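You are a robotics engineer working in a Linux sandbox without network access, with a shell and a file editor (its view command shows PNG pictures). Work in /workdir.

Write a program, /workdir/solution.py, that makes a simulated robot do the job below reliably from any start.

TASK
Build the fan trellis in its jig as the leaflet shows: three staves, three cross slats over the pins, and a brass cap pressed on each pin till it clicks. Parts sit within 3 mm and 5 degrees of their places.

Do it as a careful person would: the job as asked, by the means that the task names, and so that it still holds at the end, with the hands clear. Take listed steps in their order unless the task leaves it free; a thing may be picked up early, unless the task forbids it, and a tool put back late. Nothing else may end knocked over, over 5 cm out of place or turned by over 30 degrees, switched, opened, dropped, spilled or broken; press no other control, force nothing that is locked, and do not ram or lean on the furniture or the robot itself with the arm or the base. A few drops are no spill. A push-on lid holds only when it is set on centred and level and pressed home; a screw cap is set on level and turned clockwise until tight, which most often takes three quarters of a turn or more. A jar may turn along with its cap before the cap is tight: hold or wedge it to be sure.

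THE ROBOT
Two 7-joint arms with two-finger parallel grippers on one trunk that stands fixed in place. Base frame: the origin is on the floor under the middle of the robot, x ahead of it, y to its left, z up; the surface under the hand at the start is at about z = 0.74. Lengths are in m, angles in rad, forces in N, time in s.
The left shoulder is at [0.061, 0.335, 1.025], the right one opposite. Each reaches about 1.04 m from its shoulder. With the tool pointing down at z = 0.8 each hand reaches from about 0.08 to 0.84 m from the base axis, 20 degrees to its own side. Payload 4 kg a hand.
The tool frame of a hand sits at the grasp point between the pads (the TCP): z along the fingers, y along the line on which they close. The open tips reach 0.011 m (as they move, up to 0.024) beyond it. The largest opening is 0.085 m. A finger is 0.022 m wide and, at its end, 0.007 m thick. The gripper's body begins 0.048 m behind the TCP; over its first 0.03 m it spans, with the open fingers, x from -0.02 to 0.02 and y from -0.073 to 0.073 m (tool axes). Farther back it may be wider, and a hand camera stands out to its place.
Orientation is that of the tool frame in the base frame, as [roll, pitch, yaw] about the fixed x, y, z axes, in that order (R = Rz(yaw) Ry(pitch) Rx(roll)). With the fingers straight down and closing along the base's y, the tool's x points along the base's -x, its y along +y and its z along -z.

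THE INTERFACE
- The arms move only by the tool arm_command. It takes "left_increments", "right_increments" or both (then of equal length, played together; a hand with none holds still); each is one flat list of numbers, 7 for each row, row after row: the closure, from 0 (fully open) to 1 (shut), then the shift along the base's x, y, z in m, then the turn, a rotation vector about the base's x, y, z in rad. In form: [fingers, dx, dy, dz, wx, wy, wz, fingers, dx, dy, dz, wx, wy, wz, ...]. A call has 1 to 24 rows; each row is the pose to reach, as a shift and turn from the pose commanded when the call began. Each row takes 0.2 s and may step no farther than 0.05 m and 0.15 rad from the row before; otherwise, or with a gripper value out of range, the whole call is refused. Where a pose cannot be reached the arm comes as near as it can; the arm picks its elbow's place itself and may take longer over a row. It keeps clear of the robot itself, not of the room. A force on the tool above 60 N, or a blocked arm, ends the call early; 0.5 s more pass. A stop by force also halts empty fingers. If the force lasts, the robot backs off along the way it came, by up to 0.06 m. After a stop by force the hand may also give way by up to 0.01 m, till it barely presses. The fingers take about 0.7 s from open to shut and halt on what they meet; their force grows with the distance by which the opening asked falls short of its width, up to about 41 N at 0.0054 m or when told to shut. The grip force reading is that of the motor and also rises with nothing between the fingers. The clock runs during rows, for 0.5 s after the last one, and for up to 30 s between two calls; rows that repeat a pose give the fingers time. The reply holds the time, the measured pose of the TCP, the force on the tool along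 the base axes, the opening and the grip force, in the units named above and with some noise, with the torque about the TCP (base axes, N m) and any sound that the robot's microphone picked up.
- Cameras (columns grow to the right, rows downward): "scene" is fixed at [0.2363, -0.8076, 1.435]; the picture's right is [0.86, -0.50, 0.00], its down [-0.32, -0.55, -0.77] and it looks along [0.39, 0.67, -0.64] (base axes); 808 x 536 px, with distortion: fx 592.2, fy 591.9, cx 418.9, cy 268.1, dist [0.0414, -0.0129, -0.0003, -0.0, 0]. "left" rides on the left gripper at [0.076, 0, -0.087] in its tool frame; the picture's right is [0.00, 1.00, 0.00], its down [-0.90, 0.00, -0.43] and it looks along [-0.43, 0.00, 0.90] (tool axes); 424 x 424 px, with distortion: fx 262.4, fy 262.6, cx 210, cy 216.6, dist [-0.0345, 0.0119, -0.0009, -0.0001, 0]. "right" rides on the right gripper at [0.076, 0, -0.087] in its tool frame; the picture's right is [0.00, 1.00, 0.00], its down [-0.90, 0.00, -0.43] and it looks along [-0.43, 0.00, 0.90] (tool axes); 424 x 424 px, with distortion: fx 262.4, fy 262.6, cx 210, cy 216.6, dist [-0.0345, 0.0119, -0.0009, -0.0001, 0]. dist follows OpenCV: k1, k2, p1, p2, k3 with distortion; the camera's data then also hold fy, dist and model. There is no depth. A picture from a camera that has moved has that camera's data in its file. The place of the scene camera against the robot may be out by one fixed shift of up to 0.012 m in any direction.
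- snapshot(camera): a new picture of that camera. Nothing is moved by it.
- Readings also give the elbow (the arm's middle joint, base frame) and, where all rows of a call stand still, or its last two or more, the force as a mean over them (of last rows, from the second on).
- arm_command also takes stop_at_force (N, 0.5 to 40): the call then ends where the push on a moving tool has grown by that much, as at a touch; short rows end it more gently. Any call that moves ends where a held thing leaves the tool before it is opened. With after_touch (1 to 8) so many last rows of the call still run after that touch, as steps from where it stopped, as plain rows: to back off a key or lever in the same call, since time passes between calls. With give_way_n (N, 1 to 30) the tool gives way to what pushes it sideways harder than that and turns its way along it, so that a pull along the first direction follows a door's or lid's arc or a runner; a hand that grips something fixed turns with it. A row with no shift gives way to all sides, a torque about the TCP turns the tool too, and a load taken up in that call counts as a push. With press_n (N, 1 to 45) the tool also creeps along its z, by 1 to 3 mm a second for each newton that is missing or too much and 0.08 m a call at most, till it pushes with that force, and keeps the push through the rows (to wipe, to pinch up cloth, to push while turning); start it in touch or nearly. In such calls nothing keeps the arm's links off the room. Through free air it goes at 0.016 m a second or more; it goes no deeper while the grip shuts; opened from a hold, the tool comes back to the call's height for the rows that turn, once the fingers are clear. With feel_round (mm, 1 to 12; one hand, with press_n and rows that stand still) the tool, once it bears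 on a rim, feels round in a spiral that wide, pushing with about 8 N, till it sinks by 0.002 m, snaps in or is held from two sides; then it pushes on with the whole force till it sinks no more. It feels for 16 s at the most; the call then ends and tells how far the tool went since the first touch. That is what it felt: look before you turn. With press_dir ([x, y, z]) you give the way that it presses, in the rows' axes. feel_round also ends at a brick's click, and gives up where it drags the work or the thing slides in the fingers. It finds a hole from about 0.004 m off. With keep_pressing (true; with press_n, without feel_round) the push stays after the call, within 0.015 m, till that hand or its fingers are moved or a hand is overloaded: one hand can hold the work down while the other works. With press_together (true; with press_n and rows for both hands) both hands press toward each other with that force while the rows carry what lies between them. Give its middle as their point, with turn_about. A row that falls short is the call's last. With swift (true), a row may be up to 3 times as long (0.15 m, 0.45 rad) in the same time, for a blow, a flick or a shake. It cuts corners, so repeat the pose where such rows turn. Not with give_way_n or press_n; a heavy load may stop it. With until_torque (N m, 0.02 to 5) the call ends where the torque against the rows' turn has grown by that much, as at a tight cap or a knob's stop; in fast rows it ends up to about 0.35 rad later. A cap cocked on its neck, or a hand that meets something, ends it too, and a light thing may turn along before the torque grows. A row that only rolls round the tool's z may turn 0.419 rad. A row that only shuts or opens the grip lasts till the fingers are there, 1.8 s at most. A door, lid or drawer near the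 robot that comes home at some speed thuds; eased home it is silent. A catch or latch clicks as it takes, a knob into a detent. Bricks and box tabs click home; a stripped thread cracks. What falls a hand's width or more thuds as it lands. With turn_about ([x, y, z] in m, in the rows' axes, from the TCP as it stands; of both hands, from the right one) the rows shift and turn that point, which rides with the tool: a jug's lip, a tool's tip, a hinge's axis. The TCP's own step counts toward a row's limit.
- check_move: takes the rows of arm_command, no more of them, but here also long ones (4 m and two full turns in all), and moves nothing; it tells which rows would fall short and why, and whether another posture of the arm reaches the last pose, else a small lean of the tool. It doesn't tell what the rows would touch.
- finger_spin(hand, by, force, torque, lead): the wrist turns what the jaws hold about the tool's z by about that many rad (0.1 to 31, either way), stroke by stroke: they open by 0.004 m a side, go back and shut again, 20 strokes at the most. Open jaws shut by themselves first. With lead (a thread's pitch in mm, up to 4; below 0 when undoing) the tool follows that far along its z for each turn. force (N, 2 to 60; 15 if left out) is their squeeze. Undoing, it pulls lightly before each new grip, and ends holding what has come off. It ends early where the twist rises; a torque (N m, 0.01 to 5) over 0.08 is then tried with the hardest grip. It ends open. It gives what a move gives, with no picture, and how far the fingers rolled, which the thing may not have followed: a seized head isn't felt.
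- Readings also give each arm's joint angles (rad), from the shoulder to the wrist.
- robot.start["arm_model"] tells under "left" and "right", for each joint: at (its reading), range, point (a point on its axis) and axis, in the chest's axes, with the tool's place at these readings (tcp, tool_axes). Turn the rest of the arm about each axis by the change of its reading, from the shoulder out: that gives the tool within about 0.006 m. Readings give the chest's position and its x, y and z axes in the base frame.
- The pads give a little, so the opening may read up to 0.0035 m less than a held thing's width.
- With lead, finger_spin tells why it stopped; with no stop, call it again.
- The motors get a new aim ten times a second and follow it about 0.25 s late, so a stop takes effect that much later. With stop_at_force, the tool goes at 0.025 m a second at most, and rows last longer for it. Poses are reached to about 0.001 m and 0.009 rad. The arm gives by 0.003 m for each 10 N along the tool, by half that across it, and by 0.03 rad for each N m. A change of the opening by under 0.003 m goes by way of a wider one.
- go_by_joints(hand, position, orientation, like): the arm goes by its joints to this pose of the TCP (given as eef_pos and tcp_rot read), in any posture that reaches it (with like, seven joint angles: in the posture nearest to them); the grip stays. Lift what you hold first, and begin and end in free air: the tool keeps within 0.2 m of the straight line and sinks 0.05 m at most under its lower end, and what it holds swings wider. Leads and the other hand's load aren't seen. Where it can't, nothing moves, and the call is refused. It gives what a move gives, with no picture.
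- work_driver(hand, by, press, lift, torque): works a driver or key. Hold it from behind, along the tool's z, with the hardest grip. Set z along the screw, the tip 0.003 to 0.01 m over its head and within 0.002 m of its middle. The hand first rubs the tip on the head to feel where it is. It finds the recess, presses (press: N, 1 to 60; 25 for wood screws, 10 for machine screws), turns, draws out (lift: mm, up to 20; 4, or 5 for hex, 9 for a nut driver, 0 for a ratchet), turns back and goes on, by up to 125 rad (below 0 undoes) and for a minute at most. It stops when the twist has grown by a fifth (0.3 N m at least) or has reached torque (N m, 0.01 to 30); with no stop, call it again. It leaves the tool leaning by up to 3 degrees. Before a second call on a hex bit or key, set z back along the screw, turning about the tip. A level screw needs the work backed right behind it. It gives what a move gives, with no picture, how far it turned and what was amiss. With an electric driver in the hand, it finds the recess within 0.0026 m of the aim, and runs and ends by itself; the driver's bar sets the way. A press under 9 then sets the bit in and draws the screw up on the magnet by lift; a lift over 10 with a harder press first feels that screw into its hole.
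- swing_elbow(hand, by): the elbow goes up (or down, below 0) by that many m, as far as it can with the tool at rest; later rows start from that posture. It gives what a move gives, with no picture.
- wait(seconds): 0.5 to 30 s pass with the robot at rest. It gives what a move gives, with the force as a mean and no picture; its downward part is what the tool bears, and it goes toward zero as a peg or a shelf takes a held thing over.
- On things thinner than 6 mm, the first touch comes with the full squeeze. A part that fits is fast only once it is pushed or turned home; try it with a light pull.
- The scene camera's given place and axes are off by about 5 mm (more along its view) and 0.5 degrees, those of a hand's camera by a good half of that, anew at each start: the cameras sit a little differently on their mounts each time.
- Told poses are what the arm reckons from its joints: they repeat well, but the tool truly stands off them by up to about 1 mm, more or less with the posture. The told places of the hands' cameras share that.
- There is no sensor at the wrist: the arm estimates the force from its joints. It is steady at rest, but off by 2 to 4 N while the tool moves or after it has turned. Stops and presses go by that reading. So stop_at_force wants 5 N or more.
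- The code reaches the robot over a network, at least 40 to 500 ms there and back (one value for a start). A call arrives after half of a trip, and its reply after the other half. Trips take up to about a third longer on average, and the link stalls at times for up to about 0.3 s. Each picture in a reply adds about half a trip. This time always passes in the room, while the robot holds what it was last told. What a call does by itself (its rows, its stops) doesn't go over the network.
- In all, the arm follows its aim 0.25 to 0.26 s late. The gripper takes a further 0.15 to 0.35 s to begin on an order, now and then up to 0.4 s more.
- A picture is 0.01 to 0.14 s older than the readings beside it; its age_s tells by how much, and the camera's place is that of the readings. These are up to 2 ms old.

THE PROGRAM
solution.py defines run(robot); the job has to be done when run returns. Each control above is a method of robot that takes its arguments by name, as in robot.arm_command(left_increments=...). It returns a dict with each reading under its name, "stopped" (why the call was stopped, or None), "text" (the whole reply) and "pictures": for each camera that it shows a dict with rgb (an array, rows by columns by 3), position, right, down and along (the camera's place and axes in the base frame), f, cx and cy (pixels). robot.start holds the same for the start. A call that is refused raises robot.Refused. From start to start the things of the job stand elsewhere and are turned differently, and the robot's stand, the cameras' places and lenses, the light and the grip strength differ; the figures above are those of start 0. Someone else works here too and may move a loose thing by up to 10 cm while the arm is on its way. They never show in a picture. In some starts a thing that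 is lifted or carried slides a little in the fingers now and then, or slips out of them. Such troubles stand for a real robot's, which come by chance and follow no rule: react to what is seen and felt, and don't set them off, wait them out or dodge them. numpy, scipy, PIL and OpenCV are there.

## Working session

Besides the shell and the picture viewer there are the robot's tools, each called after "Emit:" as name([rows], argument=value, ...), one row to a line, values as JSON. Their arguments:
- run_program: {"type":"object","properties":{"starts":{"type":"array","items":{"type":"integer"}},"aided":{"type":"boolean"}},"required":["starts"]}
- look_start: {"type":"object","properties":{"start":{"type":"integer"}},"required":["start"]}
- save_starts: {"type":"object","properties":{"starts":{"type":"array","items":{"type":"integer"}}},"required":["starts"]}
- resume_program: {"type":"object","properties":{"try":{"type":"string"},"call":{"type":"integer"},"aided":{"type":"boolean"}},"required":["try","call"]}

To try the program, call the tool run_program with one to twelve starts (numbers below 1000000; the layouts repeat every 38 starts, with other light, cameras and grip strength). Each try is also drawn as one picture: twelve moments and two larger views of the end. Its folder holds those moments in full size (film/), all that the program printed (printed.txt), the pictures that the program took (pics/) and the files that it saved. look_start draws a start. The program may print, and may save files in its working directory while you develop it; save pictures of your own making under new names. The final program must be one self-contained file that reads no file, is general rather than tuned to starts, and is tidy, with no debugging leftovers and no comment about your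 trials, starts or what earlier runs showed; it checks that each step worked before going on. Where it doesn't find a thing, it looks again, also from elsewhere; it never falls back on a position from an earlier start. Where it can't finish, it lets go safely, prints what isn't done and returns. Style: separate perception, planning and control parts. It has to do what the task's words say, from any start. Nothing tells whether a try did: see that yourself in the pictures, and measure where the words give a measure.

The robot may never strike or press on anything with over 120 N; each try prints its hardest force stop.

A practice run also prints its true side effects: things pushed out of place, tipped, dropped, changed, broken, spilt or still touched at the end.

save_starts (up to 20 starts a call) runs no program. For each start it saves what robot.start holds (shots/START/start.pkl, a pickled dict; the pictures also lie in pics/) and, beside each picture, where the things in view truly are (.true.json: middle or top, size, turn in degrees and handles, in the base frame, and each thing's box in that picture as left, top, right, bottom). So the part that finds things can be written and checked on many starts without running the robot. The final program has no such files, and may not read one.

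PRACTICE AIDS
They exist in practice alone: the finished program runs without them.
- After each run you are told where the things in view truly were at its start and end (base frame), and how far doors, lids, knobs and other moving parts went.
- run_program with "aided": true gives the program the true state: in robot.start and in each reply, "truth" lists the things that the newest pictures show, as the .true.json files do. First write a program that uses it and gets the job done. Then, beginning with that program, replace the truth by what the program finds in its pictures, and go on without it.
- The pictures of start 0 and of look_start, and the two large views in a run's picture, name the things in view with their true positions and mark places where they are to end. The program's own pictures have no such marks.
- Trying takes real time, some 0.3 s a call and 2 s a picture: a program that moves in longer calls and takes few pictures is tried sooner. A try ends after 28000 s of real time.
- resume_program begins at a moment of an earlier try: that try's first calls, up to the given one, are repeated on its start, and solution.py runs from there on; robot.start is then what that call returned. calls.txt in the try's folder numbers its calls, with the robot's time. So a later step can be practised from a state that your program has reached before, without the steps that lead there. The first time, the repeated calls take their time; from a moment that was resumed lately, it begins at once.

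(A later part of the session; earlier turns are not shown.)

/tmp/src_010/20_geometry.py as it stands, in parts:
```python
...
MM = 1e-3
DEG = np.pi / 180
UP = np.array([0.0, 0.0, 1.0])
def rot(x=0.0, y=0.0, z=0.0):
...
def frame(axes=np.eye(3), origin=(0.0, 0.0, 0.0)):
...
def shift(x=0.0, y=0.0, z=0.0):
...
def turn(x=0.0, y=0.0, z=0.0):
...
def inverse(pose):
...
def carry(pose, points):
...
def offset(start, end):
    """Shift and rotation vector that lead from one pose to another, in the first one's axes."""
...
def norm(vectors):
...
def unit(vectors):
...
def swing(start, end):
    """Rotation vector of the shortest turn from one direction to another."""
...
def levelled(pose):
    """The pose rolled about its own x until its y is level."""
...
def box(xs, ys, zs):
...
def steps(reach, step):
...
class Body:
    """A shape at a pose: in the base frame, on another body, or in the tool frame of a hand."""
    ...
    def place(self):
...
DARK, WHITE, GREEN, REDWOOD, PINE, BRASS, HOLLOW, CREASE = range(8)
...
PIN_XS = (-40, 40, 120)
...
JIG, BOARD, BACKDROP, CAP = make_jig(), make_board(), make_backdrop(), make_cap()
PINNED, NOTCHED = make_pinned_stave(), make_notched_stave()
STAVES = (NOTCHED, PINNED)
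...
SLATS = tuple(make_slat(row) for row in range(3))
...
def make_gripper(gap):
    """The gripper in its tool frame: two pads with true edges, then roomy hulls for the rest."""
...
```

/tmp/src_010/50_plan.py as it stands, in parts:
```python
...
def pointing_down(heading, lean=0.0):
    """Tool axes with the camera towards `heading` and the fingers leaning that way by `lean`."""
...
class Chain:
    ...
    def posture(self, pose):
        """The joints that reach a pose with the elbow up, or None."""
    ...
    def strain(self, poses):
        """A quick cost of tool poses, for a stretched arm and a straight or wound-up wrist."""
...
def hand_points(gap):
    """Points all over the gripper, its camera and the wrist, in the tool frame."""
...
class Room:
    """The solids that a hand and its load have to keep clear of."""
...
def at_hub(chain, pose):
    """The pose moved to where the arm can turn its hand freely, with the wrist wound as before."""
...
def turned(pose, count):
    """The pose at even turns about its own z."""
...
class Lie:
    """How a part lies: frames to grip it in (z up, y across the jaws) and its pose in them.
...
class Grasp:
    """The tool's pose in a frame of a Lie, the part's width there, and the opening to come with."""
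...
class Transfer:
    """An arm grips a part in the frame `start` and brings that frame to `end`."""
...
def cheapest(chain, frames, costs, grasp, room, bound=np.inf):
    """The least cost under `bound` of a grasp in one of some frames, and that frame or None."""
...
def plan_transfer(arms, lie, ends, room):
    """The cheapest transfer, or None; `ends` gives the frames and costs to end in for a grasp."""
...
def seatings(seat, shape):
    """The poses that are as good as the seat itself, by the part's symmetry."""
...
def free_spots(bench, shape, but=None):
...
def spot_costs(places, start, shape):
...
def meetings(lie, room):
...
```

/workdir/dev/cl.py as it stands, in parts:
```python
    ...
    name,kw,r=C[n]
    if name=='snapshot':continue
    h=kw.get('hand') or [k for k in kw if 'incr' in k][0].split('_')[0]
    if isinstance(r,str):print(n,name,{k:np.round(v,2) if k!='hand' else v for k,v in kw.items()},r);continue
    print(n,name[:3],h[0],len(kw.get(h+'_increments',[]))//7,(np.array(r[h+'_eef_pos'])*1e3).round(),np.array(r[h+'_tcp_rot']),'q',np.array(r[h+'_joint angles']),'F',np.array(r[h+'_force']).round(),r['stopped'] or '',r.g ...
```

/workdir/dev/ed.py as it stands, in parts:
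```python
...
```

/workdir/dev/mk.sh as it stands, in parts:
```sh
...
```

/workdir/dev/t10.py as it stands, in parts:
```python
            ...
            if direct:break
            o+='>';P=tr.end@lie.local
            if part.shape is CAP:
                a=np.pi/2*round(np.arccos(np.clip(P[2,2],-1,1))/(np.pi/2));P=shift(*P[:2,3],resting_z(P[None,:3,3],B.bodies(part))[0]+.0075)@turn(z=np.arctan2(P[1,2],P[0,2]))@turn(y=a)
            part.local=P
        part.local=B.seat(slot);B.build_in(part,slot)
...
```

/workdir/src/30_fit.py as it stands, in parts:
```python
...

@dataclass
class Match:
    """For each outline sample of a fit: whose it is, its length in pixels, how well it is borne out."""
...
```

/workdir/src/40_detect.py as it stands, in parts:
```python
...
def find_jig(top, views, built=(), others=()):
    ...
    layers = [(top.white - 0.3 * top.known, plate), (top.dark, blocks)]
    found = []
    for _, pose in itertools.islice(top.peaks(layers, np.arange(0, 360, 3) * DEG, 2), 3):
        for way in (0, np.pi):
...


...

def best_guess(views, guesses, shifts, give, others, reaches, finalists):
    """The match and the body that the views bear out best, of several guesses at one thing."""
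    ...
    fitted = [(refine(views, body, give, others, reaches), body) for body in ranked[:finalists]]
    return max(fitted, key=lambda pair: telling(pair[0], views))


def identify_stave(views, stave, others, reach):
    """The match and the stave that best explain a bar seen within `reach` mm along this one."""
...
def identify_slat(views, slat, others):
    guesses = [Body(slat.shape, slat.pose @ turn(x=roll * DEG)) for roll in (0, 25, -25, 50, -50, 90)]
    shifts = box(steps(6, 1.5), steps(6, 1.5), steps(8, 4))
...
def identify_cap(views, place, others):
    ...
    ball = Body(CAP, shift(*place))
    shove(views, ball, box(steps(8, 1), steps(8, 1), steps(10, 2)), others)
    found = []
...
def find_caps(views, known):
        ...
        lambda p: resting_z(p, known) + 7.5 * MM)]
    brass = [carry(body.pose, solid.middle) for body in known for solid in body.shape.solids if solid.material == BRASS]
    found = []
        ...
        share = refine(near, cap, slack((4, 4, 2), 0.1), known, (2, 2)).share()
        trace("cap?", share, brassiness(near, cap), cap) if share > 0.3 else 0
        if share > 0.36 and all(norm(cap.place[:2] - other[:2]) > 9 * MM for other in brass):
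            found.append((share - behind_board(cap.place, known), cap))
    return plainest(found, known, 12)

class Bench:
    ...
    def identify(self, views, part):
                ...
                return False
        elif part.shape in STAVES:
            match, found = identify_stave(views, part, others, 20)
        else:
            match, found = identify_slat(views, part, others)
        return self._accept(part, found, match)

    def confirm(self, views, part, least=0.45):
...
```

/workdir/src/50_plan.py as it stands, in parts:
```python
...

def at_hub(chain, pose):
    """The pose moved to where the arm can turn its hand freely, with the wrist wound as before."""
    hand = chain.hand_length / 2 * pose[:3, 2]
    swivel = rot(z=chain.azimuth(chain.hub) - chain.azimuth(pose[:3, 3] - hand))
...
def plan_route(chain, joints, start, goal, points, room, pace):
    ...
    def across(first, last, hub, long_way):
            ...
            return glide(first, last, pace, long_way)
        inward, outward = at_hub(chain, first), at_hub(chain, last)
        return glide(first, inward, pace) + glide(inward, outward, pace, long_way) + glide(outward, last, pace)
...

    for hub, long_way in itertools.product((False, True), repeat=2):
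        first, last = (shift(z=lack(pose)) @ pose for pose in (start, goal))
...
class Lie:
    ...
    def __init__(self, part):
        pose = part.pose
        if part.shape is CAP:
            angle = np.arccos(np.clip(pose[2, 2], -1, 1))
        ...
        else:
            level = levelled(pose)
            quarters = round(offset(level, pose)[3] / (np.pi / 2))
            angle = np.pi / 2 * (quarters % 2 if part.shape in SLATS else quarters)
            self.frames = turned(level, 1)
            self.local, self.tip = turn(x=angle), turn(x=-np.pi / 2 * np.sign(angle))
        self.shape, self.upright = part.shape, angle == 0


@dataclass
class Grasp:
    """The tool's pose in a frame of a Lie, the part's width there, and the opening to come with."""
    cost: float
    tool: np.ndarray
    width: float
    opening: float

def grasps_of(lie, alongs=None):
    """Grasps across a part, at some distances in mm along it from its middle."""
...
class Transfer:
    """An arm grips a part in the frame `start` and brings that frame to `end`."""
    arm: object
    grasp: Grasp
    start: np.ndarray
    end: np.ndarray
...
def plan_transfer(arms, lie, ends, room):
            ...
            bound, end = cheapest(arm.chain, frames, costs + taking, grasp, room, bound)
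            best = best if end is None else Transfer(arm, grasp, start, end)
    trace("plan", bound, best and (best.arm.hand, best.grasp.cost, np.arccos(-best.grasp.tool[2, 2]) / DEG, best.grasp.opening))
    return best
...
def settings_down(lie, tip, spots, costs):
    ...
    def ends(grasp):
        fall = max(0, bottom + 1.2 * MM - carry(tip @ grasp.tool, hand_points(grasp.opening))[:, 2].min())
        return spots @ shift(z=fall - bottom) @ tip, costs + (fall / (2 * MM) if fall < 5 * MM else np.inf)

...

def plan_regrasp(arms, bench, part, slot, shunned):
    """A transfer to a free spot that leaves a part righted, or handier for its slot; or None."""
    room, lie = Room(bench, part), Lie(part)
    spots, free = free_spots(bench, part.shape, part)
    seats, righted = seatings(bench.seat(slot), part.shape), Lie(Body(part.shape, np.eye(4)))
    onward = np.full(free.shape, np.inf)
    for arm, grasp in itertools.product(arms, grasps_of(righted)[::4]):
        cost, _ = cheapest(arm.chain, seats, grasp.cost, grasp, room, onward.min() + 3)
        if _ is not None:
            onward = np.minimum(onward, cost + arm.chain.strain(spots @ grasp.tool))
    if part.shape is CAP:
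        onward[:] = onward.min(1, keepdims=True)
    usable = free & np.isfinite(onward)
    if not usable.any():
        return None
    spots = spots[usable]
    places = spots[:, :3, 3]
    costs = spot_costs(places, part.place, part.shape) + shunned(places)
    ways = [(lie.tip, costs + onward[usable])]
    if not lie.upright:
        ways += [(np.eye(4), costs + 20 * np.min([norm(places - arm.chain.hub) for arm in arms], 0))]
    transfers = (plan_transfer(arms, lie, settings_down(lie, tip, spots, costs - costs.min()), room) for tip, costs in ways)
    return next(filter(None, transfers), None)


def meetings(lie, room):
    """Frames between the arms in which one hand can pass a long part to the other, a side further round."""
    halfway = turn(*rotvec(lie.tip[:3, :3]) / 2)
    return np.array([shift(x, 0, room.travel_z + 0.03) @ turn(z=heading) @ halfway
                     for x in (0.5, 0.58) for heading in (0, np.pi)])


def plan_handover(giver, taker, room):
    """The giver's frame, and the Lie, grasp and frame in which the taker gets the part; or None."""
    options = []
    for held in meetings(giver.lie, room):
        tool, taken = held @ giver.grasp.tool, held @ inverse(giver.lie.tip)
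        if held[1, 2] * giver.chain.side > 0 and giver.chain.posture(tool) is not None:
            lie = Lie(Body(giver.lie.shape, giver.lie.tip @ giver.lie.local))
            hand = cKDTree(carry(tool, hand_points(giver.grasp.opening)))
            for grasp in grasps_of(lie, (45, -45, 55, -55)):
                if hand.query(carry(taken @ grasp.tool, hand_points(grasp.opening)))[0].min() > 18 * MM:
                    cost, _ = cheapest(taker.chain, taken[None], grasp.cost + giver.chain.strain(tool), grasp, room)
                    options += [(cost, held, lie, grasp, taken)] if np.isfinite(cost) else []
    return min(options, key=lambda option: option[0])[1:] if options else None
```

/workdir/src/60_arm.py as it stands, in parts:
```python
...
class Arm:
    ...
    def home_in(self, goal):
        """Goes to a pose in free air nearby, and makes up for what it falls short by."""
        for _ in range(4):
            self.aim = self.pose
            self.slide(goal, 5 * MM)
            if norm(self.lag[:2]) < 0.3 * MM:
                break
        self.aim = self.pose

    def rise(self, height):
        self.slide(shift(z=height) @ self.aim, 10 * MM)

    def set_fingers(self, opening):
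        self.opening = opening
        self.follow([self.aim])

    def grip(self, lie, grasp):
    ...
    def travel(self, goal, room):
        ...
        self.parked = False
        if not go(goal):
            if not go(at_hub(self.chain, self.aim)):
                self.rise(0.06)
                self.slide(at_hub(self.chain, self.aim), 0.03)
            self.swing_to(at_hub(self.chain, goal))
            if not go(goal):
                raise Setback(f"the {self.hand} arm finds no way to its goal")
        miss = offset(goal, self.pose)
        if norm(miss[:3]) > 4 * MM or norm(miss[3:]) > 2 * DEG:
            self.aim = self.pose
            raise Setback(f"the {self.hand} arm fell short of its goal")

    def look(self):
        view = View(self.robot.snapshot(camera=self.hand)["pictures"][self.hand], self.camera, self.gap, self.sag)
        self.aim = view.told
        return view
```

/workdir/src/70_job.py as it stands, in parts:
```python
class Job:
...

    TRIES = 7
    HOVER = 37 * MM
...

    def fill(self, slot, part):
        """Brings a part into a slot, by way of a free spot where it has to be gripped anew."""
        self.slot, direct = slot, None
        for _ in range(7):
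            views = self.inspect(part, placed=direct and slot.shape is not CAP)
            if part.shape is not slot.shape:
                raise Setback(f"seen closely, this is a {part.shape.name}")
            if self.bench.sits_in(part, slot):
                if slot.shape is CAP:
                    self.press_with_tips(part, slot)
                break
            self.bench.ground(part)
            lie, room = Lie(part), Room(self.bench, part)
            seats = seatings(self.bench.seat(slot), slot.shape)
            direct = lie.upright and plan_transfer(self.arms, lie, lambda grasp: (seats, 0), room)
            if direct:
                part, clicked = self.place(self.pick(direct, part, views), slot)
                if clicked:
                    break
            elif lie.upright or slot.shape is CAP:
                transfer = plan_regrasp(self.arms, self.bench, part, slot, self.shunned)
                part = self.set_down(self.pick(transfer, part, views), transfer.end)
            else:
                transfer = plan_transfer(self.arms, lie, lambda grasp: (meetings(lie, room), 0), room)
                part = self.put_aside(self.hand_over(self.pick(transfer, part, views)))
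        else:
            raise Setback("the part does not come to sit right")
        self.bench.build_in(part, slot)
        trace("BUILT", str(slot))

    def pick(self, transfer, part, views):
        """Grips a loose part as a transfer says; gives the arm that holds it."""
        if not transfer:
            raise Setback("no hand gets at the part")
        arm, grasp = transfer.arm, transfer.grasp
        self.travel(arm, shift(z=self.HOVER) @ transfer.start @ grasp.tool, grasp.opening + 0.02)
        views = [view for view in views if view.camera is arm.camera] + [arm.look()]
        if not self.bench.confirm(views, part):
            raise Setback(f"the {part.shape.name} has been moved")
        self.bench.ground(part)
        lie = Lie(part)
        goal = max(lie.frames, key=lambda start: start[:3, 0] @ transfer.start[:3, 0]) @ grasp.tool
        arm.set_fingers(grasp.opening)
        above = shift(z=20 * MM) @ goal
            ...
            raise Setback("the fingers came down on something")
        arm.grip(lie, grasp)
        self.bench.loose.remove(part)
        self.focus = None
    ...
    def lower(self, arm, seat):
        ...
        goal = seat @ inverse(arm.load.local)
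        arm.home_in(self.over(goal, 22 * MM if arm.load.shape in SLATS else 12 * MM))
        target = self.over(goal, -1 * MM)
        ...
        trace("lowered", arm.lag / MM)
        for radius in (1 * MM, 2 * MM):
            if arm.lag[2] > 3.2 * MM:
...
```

View /workdir/dev/a.png

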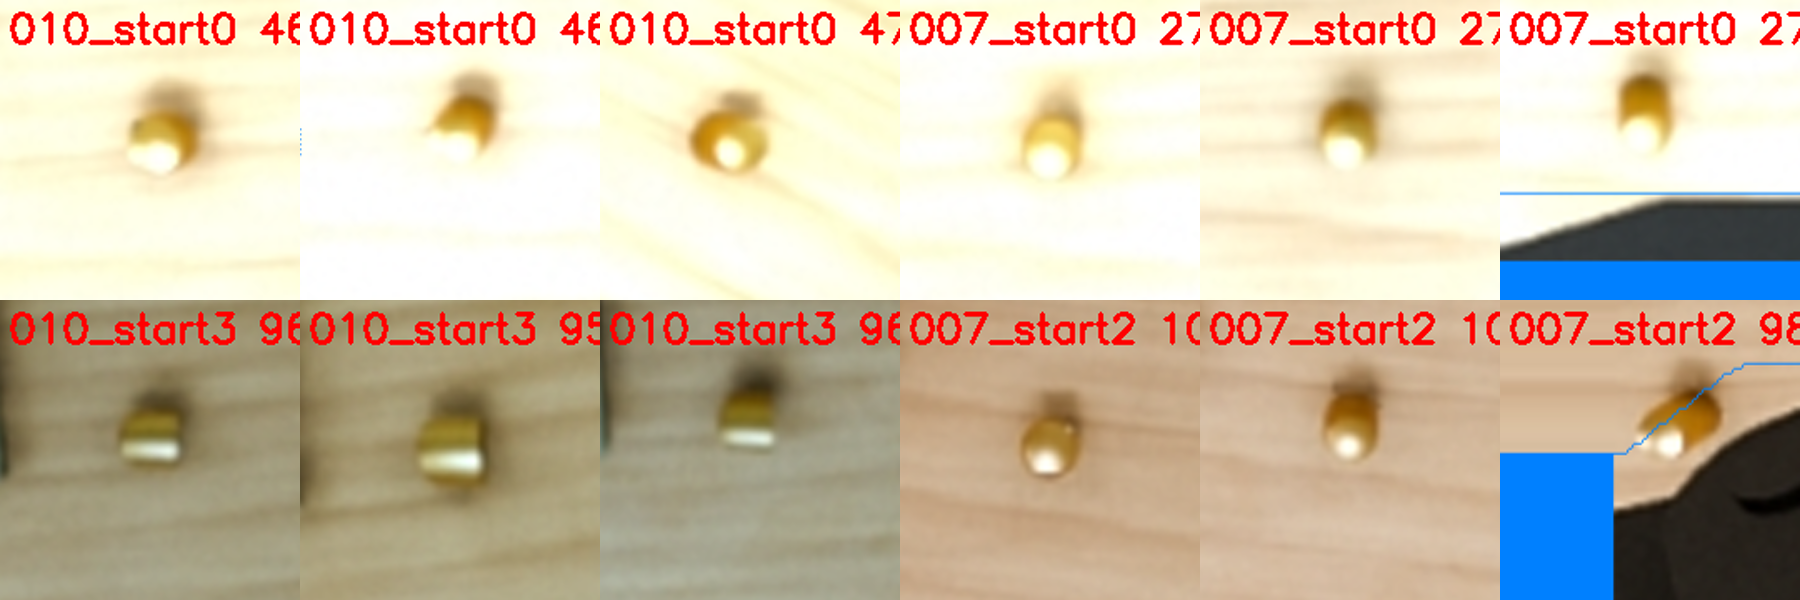

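```bash
cd /workdir && python - <<'E'
import sys;sys.path.insert(0,'dev')
from ed import F
with F('40') as f:
    f.span("    brass = [carry(body.pose, solid.middle) for body in known","    found = []\n    for _, place in distinct(glints",'''
    def distance(place, materials):
        return min((solid.distance(carry(inverse(body.pose), place)) for body in known
                    for solid in body.shape.solids if solid.material in materials), default=1)

''')
    f.span('''        trace("cap?"''',"    return plainest(found, known, 12)",'''        doubt = 0.2 * (distance(cap.place, (PINE, REDWOOD)) < 12 * MM) + 0.25 * behind_board(cap.place, known)
        if share - doubt > 0.28 and distance(cap.place, (BRASS,)) > 5 * MM:
            found.append((share - doubt, cap))
''')
    f.r("shove(views, ball, box(steps(8, 1), steps(8, 1), steps(10, 2)), others)","shove(views, ball, box(steps(12, 1), steps(12, 1), steps(10, 2)), others)")
    f.r('''def identify_stave(views''','''def best_roll(views, match, body, give, others):
    """The match and the body, rolled off its face if the views bear that out clearly better."""
    guesses = [Body(body.shape, body.pose @ turn(x=side * roll * DEG)) for roll in (12, 24, 36) for side in (-1, 1)]
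    shifts = box((0,), steps(2, 0.5), steps(4, 1)) @ levelled(body.pose)[:3, :3].T
    rolled = best_guess(views, guesses, shifts, give, others, (3, 2, 2), 3, Match.evidence)
    trace("roll?", match.share(), rolled[0].share(), rolled[1]) if rolled[0].share() > match.share() else 0
    return rolled if rolled[0].share() > match.share() + 0.03 else (match, body)


def identify_stave(views''')
    f.r('''def best_guess(views, guesses, shifts, give, others, reaches, finalists):''','''def best_guess(views, guesses, shifts, give, others, reaches, finalists, worth=None):''')
    f.r("key=lambda pair: telling(pair[0], views))","key=lambda pair: worth(pair[0]) if worth else telling(pair[0], views))")
    f.r("guesses = [Body(slat.shape, slat.pose @ turn(x=roll * DEG)) for roll in (0, 25, -25, 50, -50, 90)]",
        "guesses = [Body(slat.shape, levelled(slat.pose) @ turn(x=roll * DEG)) for roll in (0, 45, -45, 90)]")
    f.span("        elif part.shape in STAVES:\n            match, found = identify_stave","        return self._accept(part, found, match)\n",'''        else:
            match, found = identify_stave(views, part, others, 20) if part.shape in STAVES else identify_slat(views, part, others)
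            match, found = best_roll(views, match, found, slack(2, 1), others)
''')
with F('50') as f:
    f.r('''def at_hub(chain, pose):
    """The pose moved to where the arm can turn its hand freely, with the wrist wound as before."""
''','''def at_hub(chain, pose, straight=False):
    """The pose moved to where the arm can turn its hand freely, with the wrist wound as before."""
    if straight:
        pose = frame(rot(*swing(pose[:3, 2], -UP)) @ pose[:3, :3], pose[:3, 3])
''')
    f.r('''        inward, outward = at_hub(chain, first), at_hub(chain, last)''','''        inward, outward = (at_hub(chain, pose, hub == "straight") for pose in (first, last))''')
    f.r("itertools.product((False, True), repeat=2):","itertools.product((None, \"leaning\", \"straight\"), (False, True)):")
    f.span('''            level = levelled(pose)
            quarters''',"@dataclass\nclass Grasp",'''            level = levelled(pose)
            roll = offset(level, pose)[3]
            roll = np.arctan(np.tan(roll)) if part.shape in SLATS else roll
            square = np.pi / 2 * round(roll / (np.pi / 2))
            angle = square if abs(roll - square) < 16 * DEG else roll
            self.frames = turned(level @ turn(x=(roll - angle) * (abs(roll - angle) > 6 * DEG)), 1)
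            self.needs_both_hands = part.shape in STAVES and angle == square != 0
            most = 90 * DEG if self.needs_both_hands else 36 * DEG
            self.local, self.tip = turn(x=angle), turn(x=-np.clip(angle, -most, most))
        self.shape, self.upright = part.shape, angle == 0


''')
    f.r("        pose = part.pose\n        if part.shape is CAP:","        pose, self.needs_both_hands = part.pose, False\n        if part.shape is CAP:")
    f.span("def grasps_of(","@dataclass\nclass Transfer",'''def holds_of(lie, height):
    """Where a part may be gripped, with costs: mm along it from its middle, and above its bottom."""
    if lie.shape is CAP:
        lowest = 2.5 if lie.upright else 1.2
        return {0: 0, 4: 2, -4: 2, 7: 8, -7: 8}, {lowest: 0, lowest + 3: 3, lowest + 5: 10}
    alongs = [side * x for x in (0, 22, 35, 58, 75, 104, 135) for side in (1, -1)
              if x < lie.shape.corners[:, 0].max() / MM - 5]
    if lie.shape is PINNED and not lie.upright:
        alongs = [x for x in alongs if np.abs(np.subtract(PIN_XS, x)).min() > 30]
    tips = {tip: tip - 1.5 for tip in (1.5, 4.5, 8) if tip < height / MM - 3}
    if lie.shape in SLATS and lie.upright:
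        tips = {-4: 0, 1.5: 3, 4.5: 7}
    return {x: abs(x) / 30 for x in alongs}, tips


def grasps_of(lie):
    """Grasps across a part."""
    section = np.vstack([carry(lie.local, solid.points) for solid in lie.shape.solids
                         if solid.points[:, 0].min() < 0 < solid.points[:, 0].max()])
    low, high = section.min(0), section.max(0)
    _, width, height = high - low
    pad = make_gripper(round(width, 3)).solids[0].points
    alongs, tips = holds_of(lie, height)
    grasps = []
    for heading, lean in itertools.product((0, np.pi), (0, 9, -9, 18, -18, 26, -26, 34, -34)):
        tool = frame(pointing_down(heading, lean * DEG))
        depth = carry(tool, pad)[:, 2].min() - low[2]
        for along, tip, (play, play_cost) in itertools.product(alongs, tips, ((14, 0), (7, 1.5))):
            pose = shift(along * MM, (low[1] + high[1]) / 2) @ tool
            pose = pose @ shift(z=(depth - tip * MM) / np.cos(lean * DEG))
            end_out_of_view = lie.shape in SLATS and along * np.cos(heading) < 0
            cost = (lean / (20 if lie.upright else 30)) ** 2 + alongs[along] + tips[tip] + play_cost
            grasps.append(Grasp(cost + 0.6 * end_out_of_view, pose, width, round(width + play * MM, 3)))
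    return grasps


''')
    f.span("def plan_regrasp(","def meetings(",'''def plan_regrasp(arms, bench, part, slot, shunned):
    """A transfer to a free spot that leaves a part righted, or handier for its slot; or None."""
    room, lie = Room(bench, part), Lie(part)
    spots, free = free_spots(bench, part.shape, part)
    seats, righted = seatings(bench.seat(slot), part.shape), Lie(Body(part.shape, shift(*part.place)))
    onward = np.full(free.shape, np.inf)
    for grasp in sorted(grasps_of(righted), key=lambda grasp: grasp.cost)[:200]:
        for arm in arms:
            cost, seat = cheapest(arm.chain, seats, grasp.cost, grasp, room, onward.min() + 3)
            if seat is not None:
                onward = np.minimum(onward, cost + arm.chain.strain(spots @ grasp.tool))
    if part.shape is CAP:
        onward[:] = onward.min(1, keepdims=True)
    usable = free & np.isfinite(onward) & (norm(spots[..., :2, 3] - part.place[:2]) > 0.02)
    if not usable.any():
        return None
    spots = spots[usable]
    places = spots[:, :3, 3]
    costs = spot_costs(places, part.place, part.shape) + shunned(places)
    handy = costs + 20 * np.min([norm(places - arm.chain.hub) for arm in arms], 0)
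    ways = [(lie, lie.tip, costs + onward[usable])] * (not lie.needs_both_hands)
    if not lie.upright:
        # What cannot be righted from where it lies is first fetched out, a cap by any two of its sides.
        ways += [(lie, np.eye(4), handy)] + [(righted, np.eye(4), handy)] * (part.shape is CAP)
    transfers = (plan_transfer(arms, way, settings_down(way, tip, spots, costs - costs.min()), room)
                 for way, tip, costs in ways)
    return next(filter(None, transfers), None)


''')
    f.r("""    arm: object
    grasp: Grasp""","""    arm: object
    lie: Lie
    grasp: Grasp""")
    f.r("Transfer(arm, grasp, start, end)","Transfer(arm, lie, grasp, start, end)")
    f.span("def plan_handover(",None,'''def plan_handover(giver, taker, room):
    """The giver's frame, and the Lie, grasp and frame in which the taker gets the part; or None."""
    lie = Lie(Body(giver.lie.shape, giver.lie.tip @ giver.lie.local))
    grasps = sorted(grasps_of(lie), key=lambda grasp: grasp.cost)
    bound, best = np.inf, None
    for held in meetings(giver.lie, room):
        tool, taken = held @ giver.grasp.tool, held @ inverse(giver.lie.tip)
        if held[1, 2] * giver.chain.side < 0 or giver.chain.posture(tool) is None:
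            continue
        hand = cKDTree(carry(tool, hand_points(giver.grasp.opening)))
        for grasp in grasps:
            cost, start = cheapest(taker.chain, taken[None], grasp.cost + giver.chain.strain(tool), grasp, room, bound)
            if start is not None and hand.query(carry(taken @ grasp.tool, hand_points(grasp.opening)))[0].min() > 20 * MM:
                bound, best = cost, (held, lie, grasp, taken)
    trace("handover", bound, best and (best[2].tool[:3, 3] / MM, np.arccos(-best[2].tool[2, 2]) / DEG))
    return best

''')
with F('60') as f:
    f.span("        for _ in range(4):\n            self.aim = self.pose","    def set_fingers",'''        for _ in range(4):
            self.slide(goal, 5 * MM)
            lag = self.lag
            self.aim = shift(z=-lag[2]) @ self.pose
            if norm(lag[:2]) < 0.3 * MM:
                break
        self.aim = shift(z=np.clip(self.lag[2], -1 * MM, 1 * MM)) @ self.aim

    def rise(self, height):
        """Goes up, square to the jaws so that the fingers sweep nothing along."""
        across = self.aim[:3, 1]
        self.slide(shift(*height * unit(UP - across * across[2])) @ self.aim, 10 * MM)

''')
    f.span("        if not go(goal):\n            if not go(at_hub","    def look(self):",'''        if not go(goal):
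            hub = at_hub(self.chain, self.aim, straight=True)
            if not go(hub):
                self.rise(0.06)
                self.slide(hub, 0.03)
            with suppress(Setback):
                self.swing_to(hub)
            if not go(goal):
                self.swing_to(at_hub(self.chain, goal, straight=True))
                if not go(goal):
                    raise Setback(f"the {self.hand} arm finds no way to its goal")
        for _ in range(2):
            miss = offset(goal, self.pose)
            if norm(miss[:3]) < 3 * MM and norm(miss[3:]) < 1.5 * DEG:
                return
            trace("SHORT", miss / slack(1, 1))
            self.aim = self.pose
            if norm(miss[:3]) < 15 * MM:
                self.slide(goal, 5 * MM)
        self.aim = self.pose
        raise Setback(f"the {self.hand} arm fell short of its goal")

''')
with F('70') as f:
    f.span("            elif lie.upright or slot.shape is CAP:","        else:\n            raise Setback(\"the part does not come",'''                continue
            to_meeting = lie.needs_both_hands and plan_transfer(self.arms, lie, lambda grasp: (meetings(lie, room), 0), room)
            if to_meeting:
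                part = self.put_aside(self.hand_over(self.pick(to_meeting, part, views)))
            else:
                transfer = plan_regrasp(self.arms, self.bench, part, slot, self.shunned)
                part = self.set_down(self.pick(transfer, part, views), transfer.end)
''')
    f.span("        if not self.bench.confirm(views, part):","        arm.set_fingers(grasp.opening)",'''        if not self.bench.confirm(views, part, 0.35 if part.shape is CAP else 0.45):
            raise Setback(f"the {part.shape.name} has been moved")
        self.bench.ground(part)
        start = frame(transfer.start[:3, :3], part.place) if part.shape is CAP else Lie(part).frames[0]
        goal = start @ grasp.tool
''')
    f.r("        arm.grip(lie, grasp)\n        self.bench.loose.remove(part)","        arm.grip(transfer.lie, grasp)\n        self.bench.loose.remove(part)")
    f.span("        arm.home_in(self.over(goal, 22 * MM","        for radius in (1 * MM",'''        arm.home_in(self.over(goal, 25 * MM if arm.load.shape in SLATS else 14 * MM))
        for depth in (1, 3, 5):
            target = self.over(goal, -depth * MM)
            arm.slide(target, 2.5 * MM)
            trace("lowered", arm.lag / MM)
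            if arm.lag[2] > 0.7 * MM:
                break
''')
    f.r("TRIES = 7","TRIES = 10")
E
sed -i 's/part.local=P$/part.local=P/; s/P=tr.end@lie.local/P=tr.end@tr.lie.local/' dev/t10.py
(python dev/t10.py "range(0,38,2)" > /tmp/a & python dev/t10.py "range(1,38,2)" > /tmp/b; wait; sort -n /tmp/a /tmp/b)
```

```text
0 L0 L0 L0 R9(4) R0 R0 R0 R9 R0 R9 R0 R9 2s
1 L0 L9 L0 R0 R0 R18(4) R18 L9 R9 L0 R0 R26 2s
2 L0 L0 L0 R18(4) R9(3) R18(8) L0 L9 L0 R9 L9 R34(9) 3s
3 R34(13) L0 L0 R9(4) R0 R0 R18 R0 R0 R0 R34>R0 R9>R0 7s
4 L0 L0 L0 R9 R0 R9(4) R9 L0 R18 R34>R0 R0 R18>R34>R0 7s
5 L0 L0 L0 R18(4) R0 R0 R0 R34(10)>R34>R0 R0 L0 R0 R9 7s
6 L0 L0 L0 R18(4) R9 R9 R0 L34(7) R18 R0 R9 R9 3s
7 L0 L9 L0 R9(4) R0 R9(3) L34>L0 L9 R0 R0 R9(5)>R9 R18 6s
8 L0 L0 L0 R0 R9(4) R0 R0 R18 R0 R9 R0 R0 2s
9 L0 L9 L0 R0 R0 R18(4) R18 R9 R26(12)>R9 R0 R0 R0 3s
10 L9 L9 L0 R9 R9 R18(5) L26 R18 L0 R18 L0 R0 2s
11 L0 L9 L0 R0 R0 R18(4) R18 R9 R9 R0 R18 R0 2s
12 L0 L0 L0 R18(4) R9(3) R9(3)>L9(5) R0 R18 R0 R9(7)>R9 R18 R18 6s
13 L18 L0>L34(4) L0 R9 R9(3) R18(6) L18 R18 R18 L9 R9 R0 4s
14 L9 L18 L9 R0 R0 R18(4) R18 R9 R9 R0 R26(5) R34>R0 4s
15 L0 L0 L0 R9(4) R0 R0 L0 R9 R9 R0 R0 R9 2s
16 L0 L9 L0 R0 R0 R18(4) L0 L9 R18 L0 L18(4) R9 3s
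17 L0 L0 L9 R9 R9 R18(4) R9 R9 R9 R34(7)>L34>R0 R0 R18 6s
18 L0 L0 L0>R18 R18(4) R9 R18(4) R26(15)>R0 R0 R18 R18(4) R26(5) R34(5) 7s
19 L0 L0 L0 R0 R9 R18(4) L18 L0 L0 L0 R0 R0 2s
20 L0 L0 L18 R9(5) R9 R18(3) L18 L0 L9 R9 R18 R18(3)>R34>L9 4s
21 L0>L0 L0 L0 R18(4) R0 R0 R0 R0 R18 R0 R9 R34(3)>R9(3)>R9 8s
22 L0 L0 L0 R9(4) R0 R0 L0 R0 R9 R9 R0 R0 2s
23 L9 L9 L9 R9(4) R0 R18(4) R0 L9 R9 R9(4) R9(7) R18 3s
24 L9 L9>L0 L0 R18(4) R0 R0 R0 L0 R0 R9 R9 R9 4s
25 L0 L0 L0 R18(4) R0 R0 L0 L0 L26(5) L18 R18 R26(5) 4s
26 L26(5) L9 L0 R18(4) R9 R9 R0 R0 R0 R26(3) R18 R9 2s
27 L0 L0 L0 R18(4) R0 R0 R9 R0 R0 R9 R0 R0 2s
28 L0(4) L0 L0>R18 R18(4) R9(3) R18(8) L0 L0 L0 R9 R18 L18 4s
29 L0 L9 L0 R9(5) R0 R0 R9 L0 R0 L0 R18 R0 2s
30 L0 L0 L9 R9(4) R0 R0(3)>L18(6) R0 R0 R9 R0 R9 R9(6)>R34>L0 7s
31 L9 L9 L9 R9 R9 R18(5) L26 R9(5)>L9 R18 L0 R0 R9 3s
32 L9 L0 L0 R18(4) R0 R0 R0 R0 R0 R9 R0 R0 2s
33 L0 L9 L0 R0 R0 R18(4) L0 R9 R34(4) L9 R0 R9(11)>R0 4s
34 L9 L0 L9 R0 R0 R9(4) R0 R0 R0 R0 R0 R0 2s
35 L0 L0 L9 R9(4) R0 R0(3)>L18(6) R0 R9 R0 R0 R9(8) R9 5s
36 L0 L9 L0 R9(4) R9 R9 R0 R0 R0 R0 R9 R18 2s
37 L9 L9 L9 R9 R18(3) R18(7) L18 L18 R18 L9 R18(4) R0 2s
```

```bash
cd /workdir && python - <<'E'
import sys;sys.path.insert(0,'dev')
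from ed import F
with F('50') as f:
    f.r("    arm: object\n    lie: Lie","    cost: float\n    arm: object\n    lie: Lie")
    f.r("Transfer(arm, lie, grasp, start, end)","Transfer(bound, arm, lie, grasp, start, end)")
    f.r("if fall < 5 * MM else","if fall < 6 * MM else")
    f.r("best.grasp.opening))","best.grasp.opening, best.grasp.tool[:3, 3] / MM))")
with F('70') as f:
    f.span("    def fill(self","    def pick(",'''    def fill(self, slot, part):
        """Works on a part until it is seen to sit in a slot, or heard to click home."""
        self.slot, placed = slot, False
        for attempt in range(7):
            views = self.inspect(part, placed and slot.shape is not CAP)
            if part.shape is not slot.shape:
                raise Setback(f"seen closely, this is a {part.shape.name}")
            if self.bench.sits_in(part, slot):
                if slot.shape is CAP:
                    self.press_with_tips(part, slot)
                break
            self.bench.ground(part)
            part, placed, clicked = self.advance(part, slot, views, choosy=attempt == 0)
            if clicked:
                break
        else:
            raise Setback("the part does not come to sit right")
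        self.bench.build_in(part, slot)
        trace("BUILT", str(slot))

    def advance(self, part, slot, views, choosy):
        """Moves a part into its slot, or else to a free spot where it can be gripped better.

        Gives the part, whether it went into the slot, and whether it clicked.
        """
        lie, room = Lie(part), Room(self.bench, part)
        seats = seatings(self.bench.seat(slot), slot.shape)
        to_slot = lie.upright and plan_transfer(self.arms, lie, lambda grasp: (seats, 0), room)
        to_hand = lie.needs_both_hands and plan_transfer(self.arms, lie, lambda grasp: (meetings(lie, room), 0), room)
        if to_hand:
            return self.put_aside(self.hand_over(self.pick(to_hand, part, views))), False, False
        awkward = not to_slot or choosy and to_slot.cost > 10
        to_spot = awkward and plan_regrasp(self.arms, self.bench, part, slot, self.shunned)
        if to_spot:
            return self.set_down(self.pick(to_spot, part, views), to_spot.end), False, False
        if not to_slot:
            raise Setback("no hand gets at the part")
        part, clicked = self.place(self.pick(to_slot, part, views), slot)
        return part, True, clicked

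''')
    f.r('''        if not transfer:
            raise Setback("no hand gets at the part")
''','')
E
cat > dev/x_wood.py <<'E'

# ---- test rig: wood only; optionally lays staves on their side first
LEAFLET = LEAFLET[:3]
Job.TRIES = 25
def _rig():
    import wrap
    build, done = Job.build, []
    def survey_then_roll(self, survey=Job.survey):
        survey(self)
        if not done and wrap.ROLL(self.arms[0].robot):
            done.append(1)
            rng = np.random.default_rng()
            for shape in STAVES:
                part = next(p for p in self.bench.loose if p.shape is shape)
                views = self.inspect(part, False)
                self.bench.ground(part)
                lie, room = Lie(part), Room(self.bench, part)
                lie.tip = turn(x=rng.choice([-1, 1]) * np.pi / 2)
                to_hand = plan_transfer(self.arms, lie, lambda grasp: (meetings(lie, room), 0), room)
                self.put_aside(self.hand_over(self.pick(to_hand, part, views)))
                trace("ROLLED")
            survey(self)
        done.append(1)
        self.arms[0].robot.p = wrap.DROPS[0]
    Job.survey = survey_then_roll
import sys; sys.path.insert(0, '/workdir/dev'); _rig()
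E
cat >> dev/wrap.py <<'E'
def ROLL(r):
    import os
    on=int(abs(r.start['left_eef_pos'][0])*1e4)%2==0
    if on:r.p=0;r.left=3
    return on
E
dev/mk.sh dev 0.65,7 dev/x_wood.py; (python dev/t18.py "010_start[0-3] 007_*" identify ve > /tmp/a; python dev/t18.py "010_start[0-3] 007_*" identify slat >> /tmp/a ) & (python dev/t18.py "010_start[4-9] 010_start2?" identify slat > /tmp/b;python dev/t18.py "010_start[4-9] 010_start2?" identify ve >> /tmp/b); wait; cat /tmp/a /tmp/b | grep -c accept;  cat /tmp/a /tmp/b | grep 'roll?' | awk '$5-$4>0.015'
```

```text
107
start0 112 roll? 0.80 0.87 <pinned e[-1.0 -1.1 -0.7] t9/0>
start3 58 roll? 0.80 0.82 <notched e[0.5 0.4 0.4] t8/0>
start4 276 roll? 0.87 0.92 <short e[0.5 0.3 -1.3] t13/13>
start7 175 roll? 0.0605 0.13 <long NONE [534.4 584.1 731.8]>
start28 49 roll? 0.70 0.82 <notched e[0.2 -0.4 -0.2] t14/14>
```

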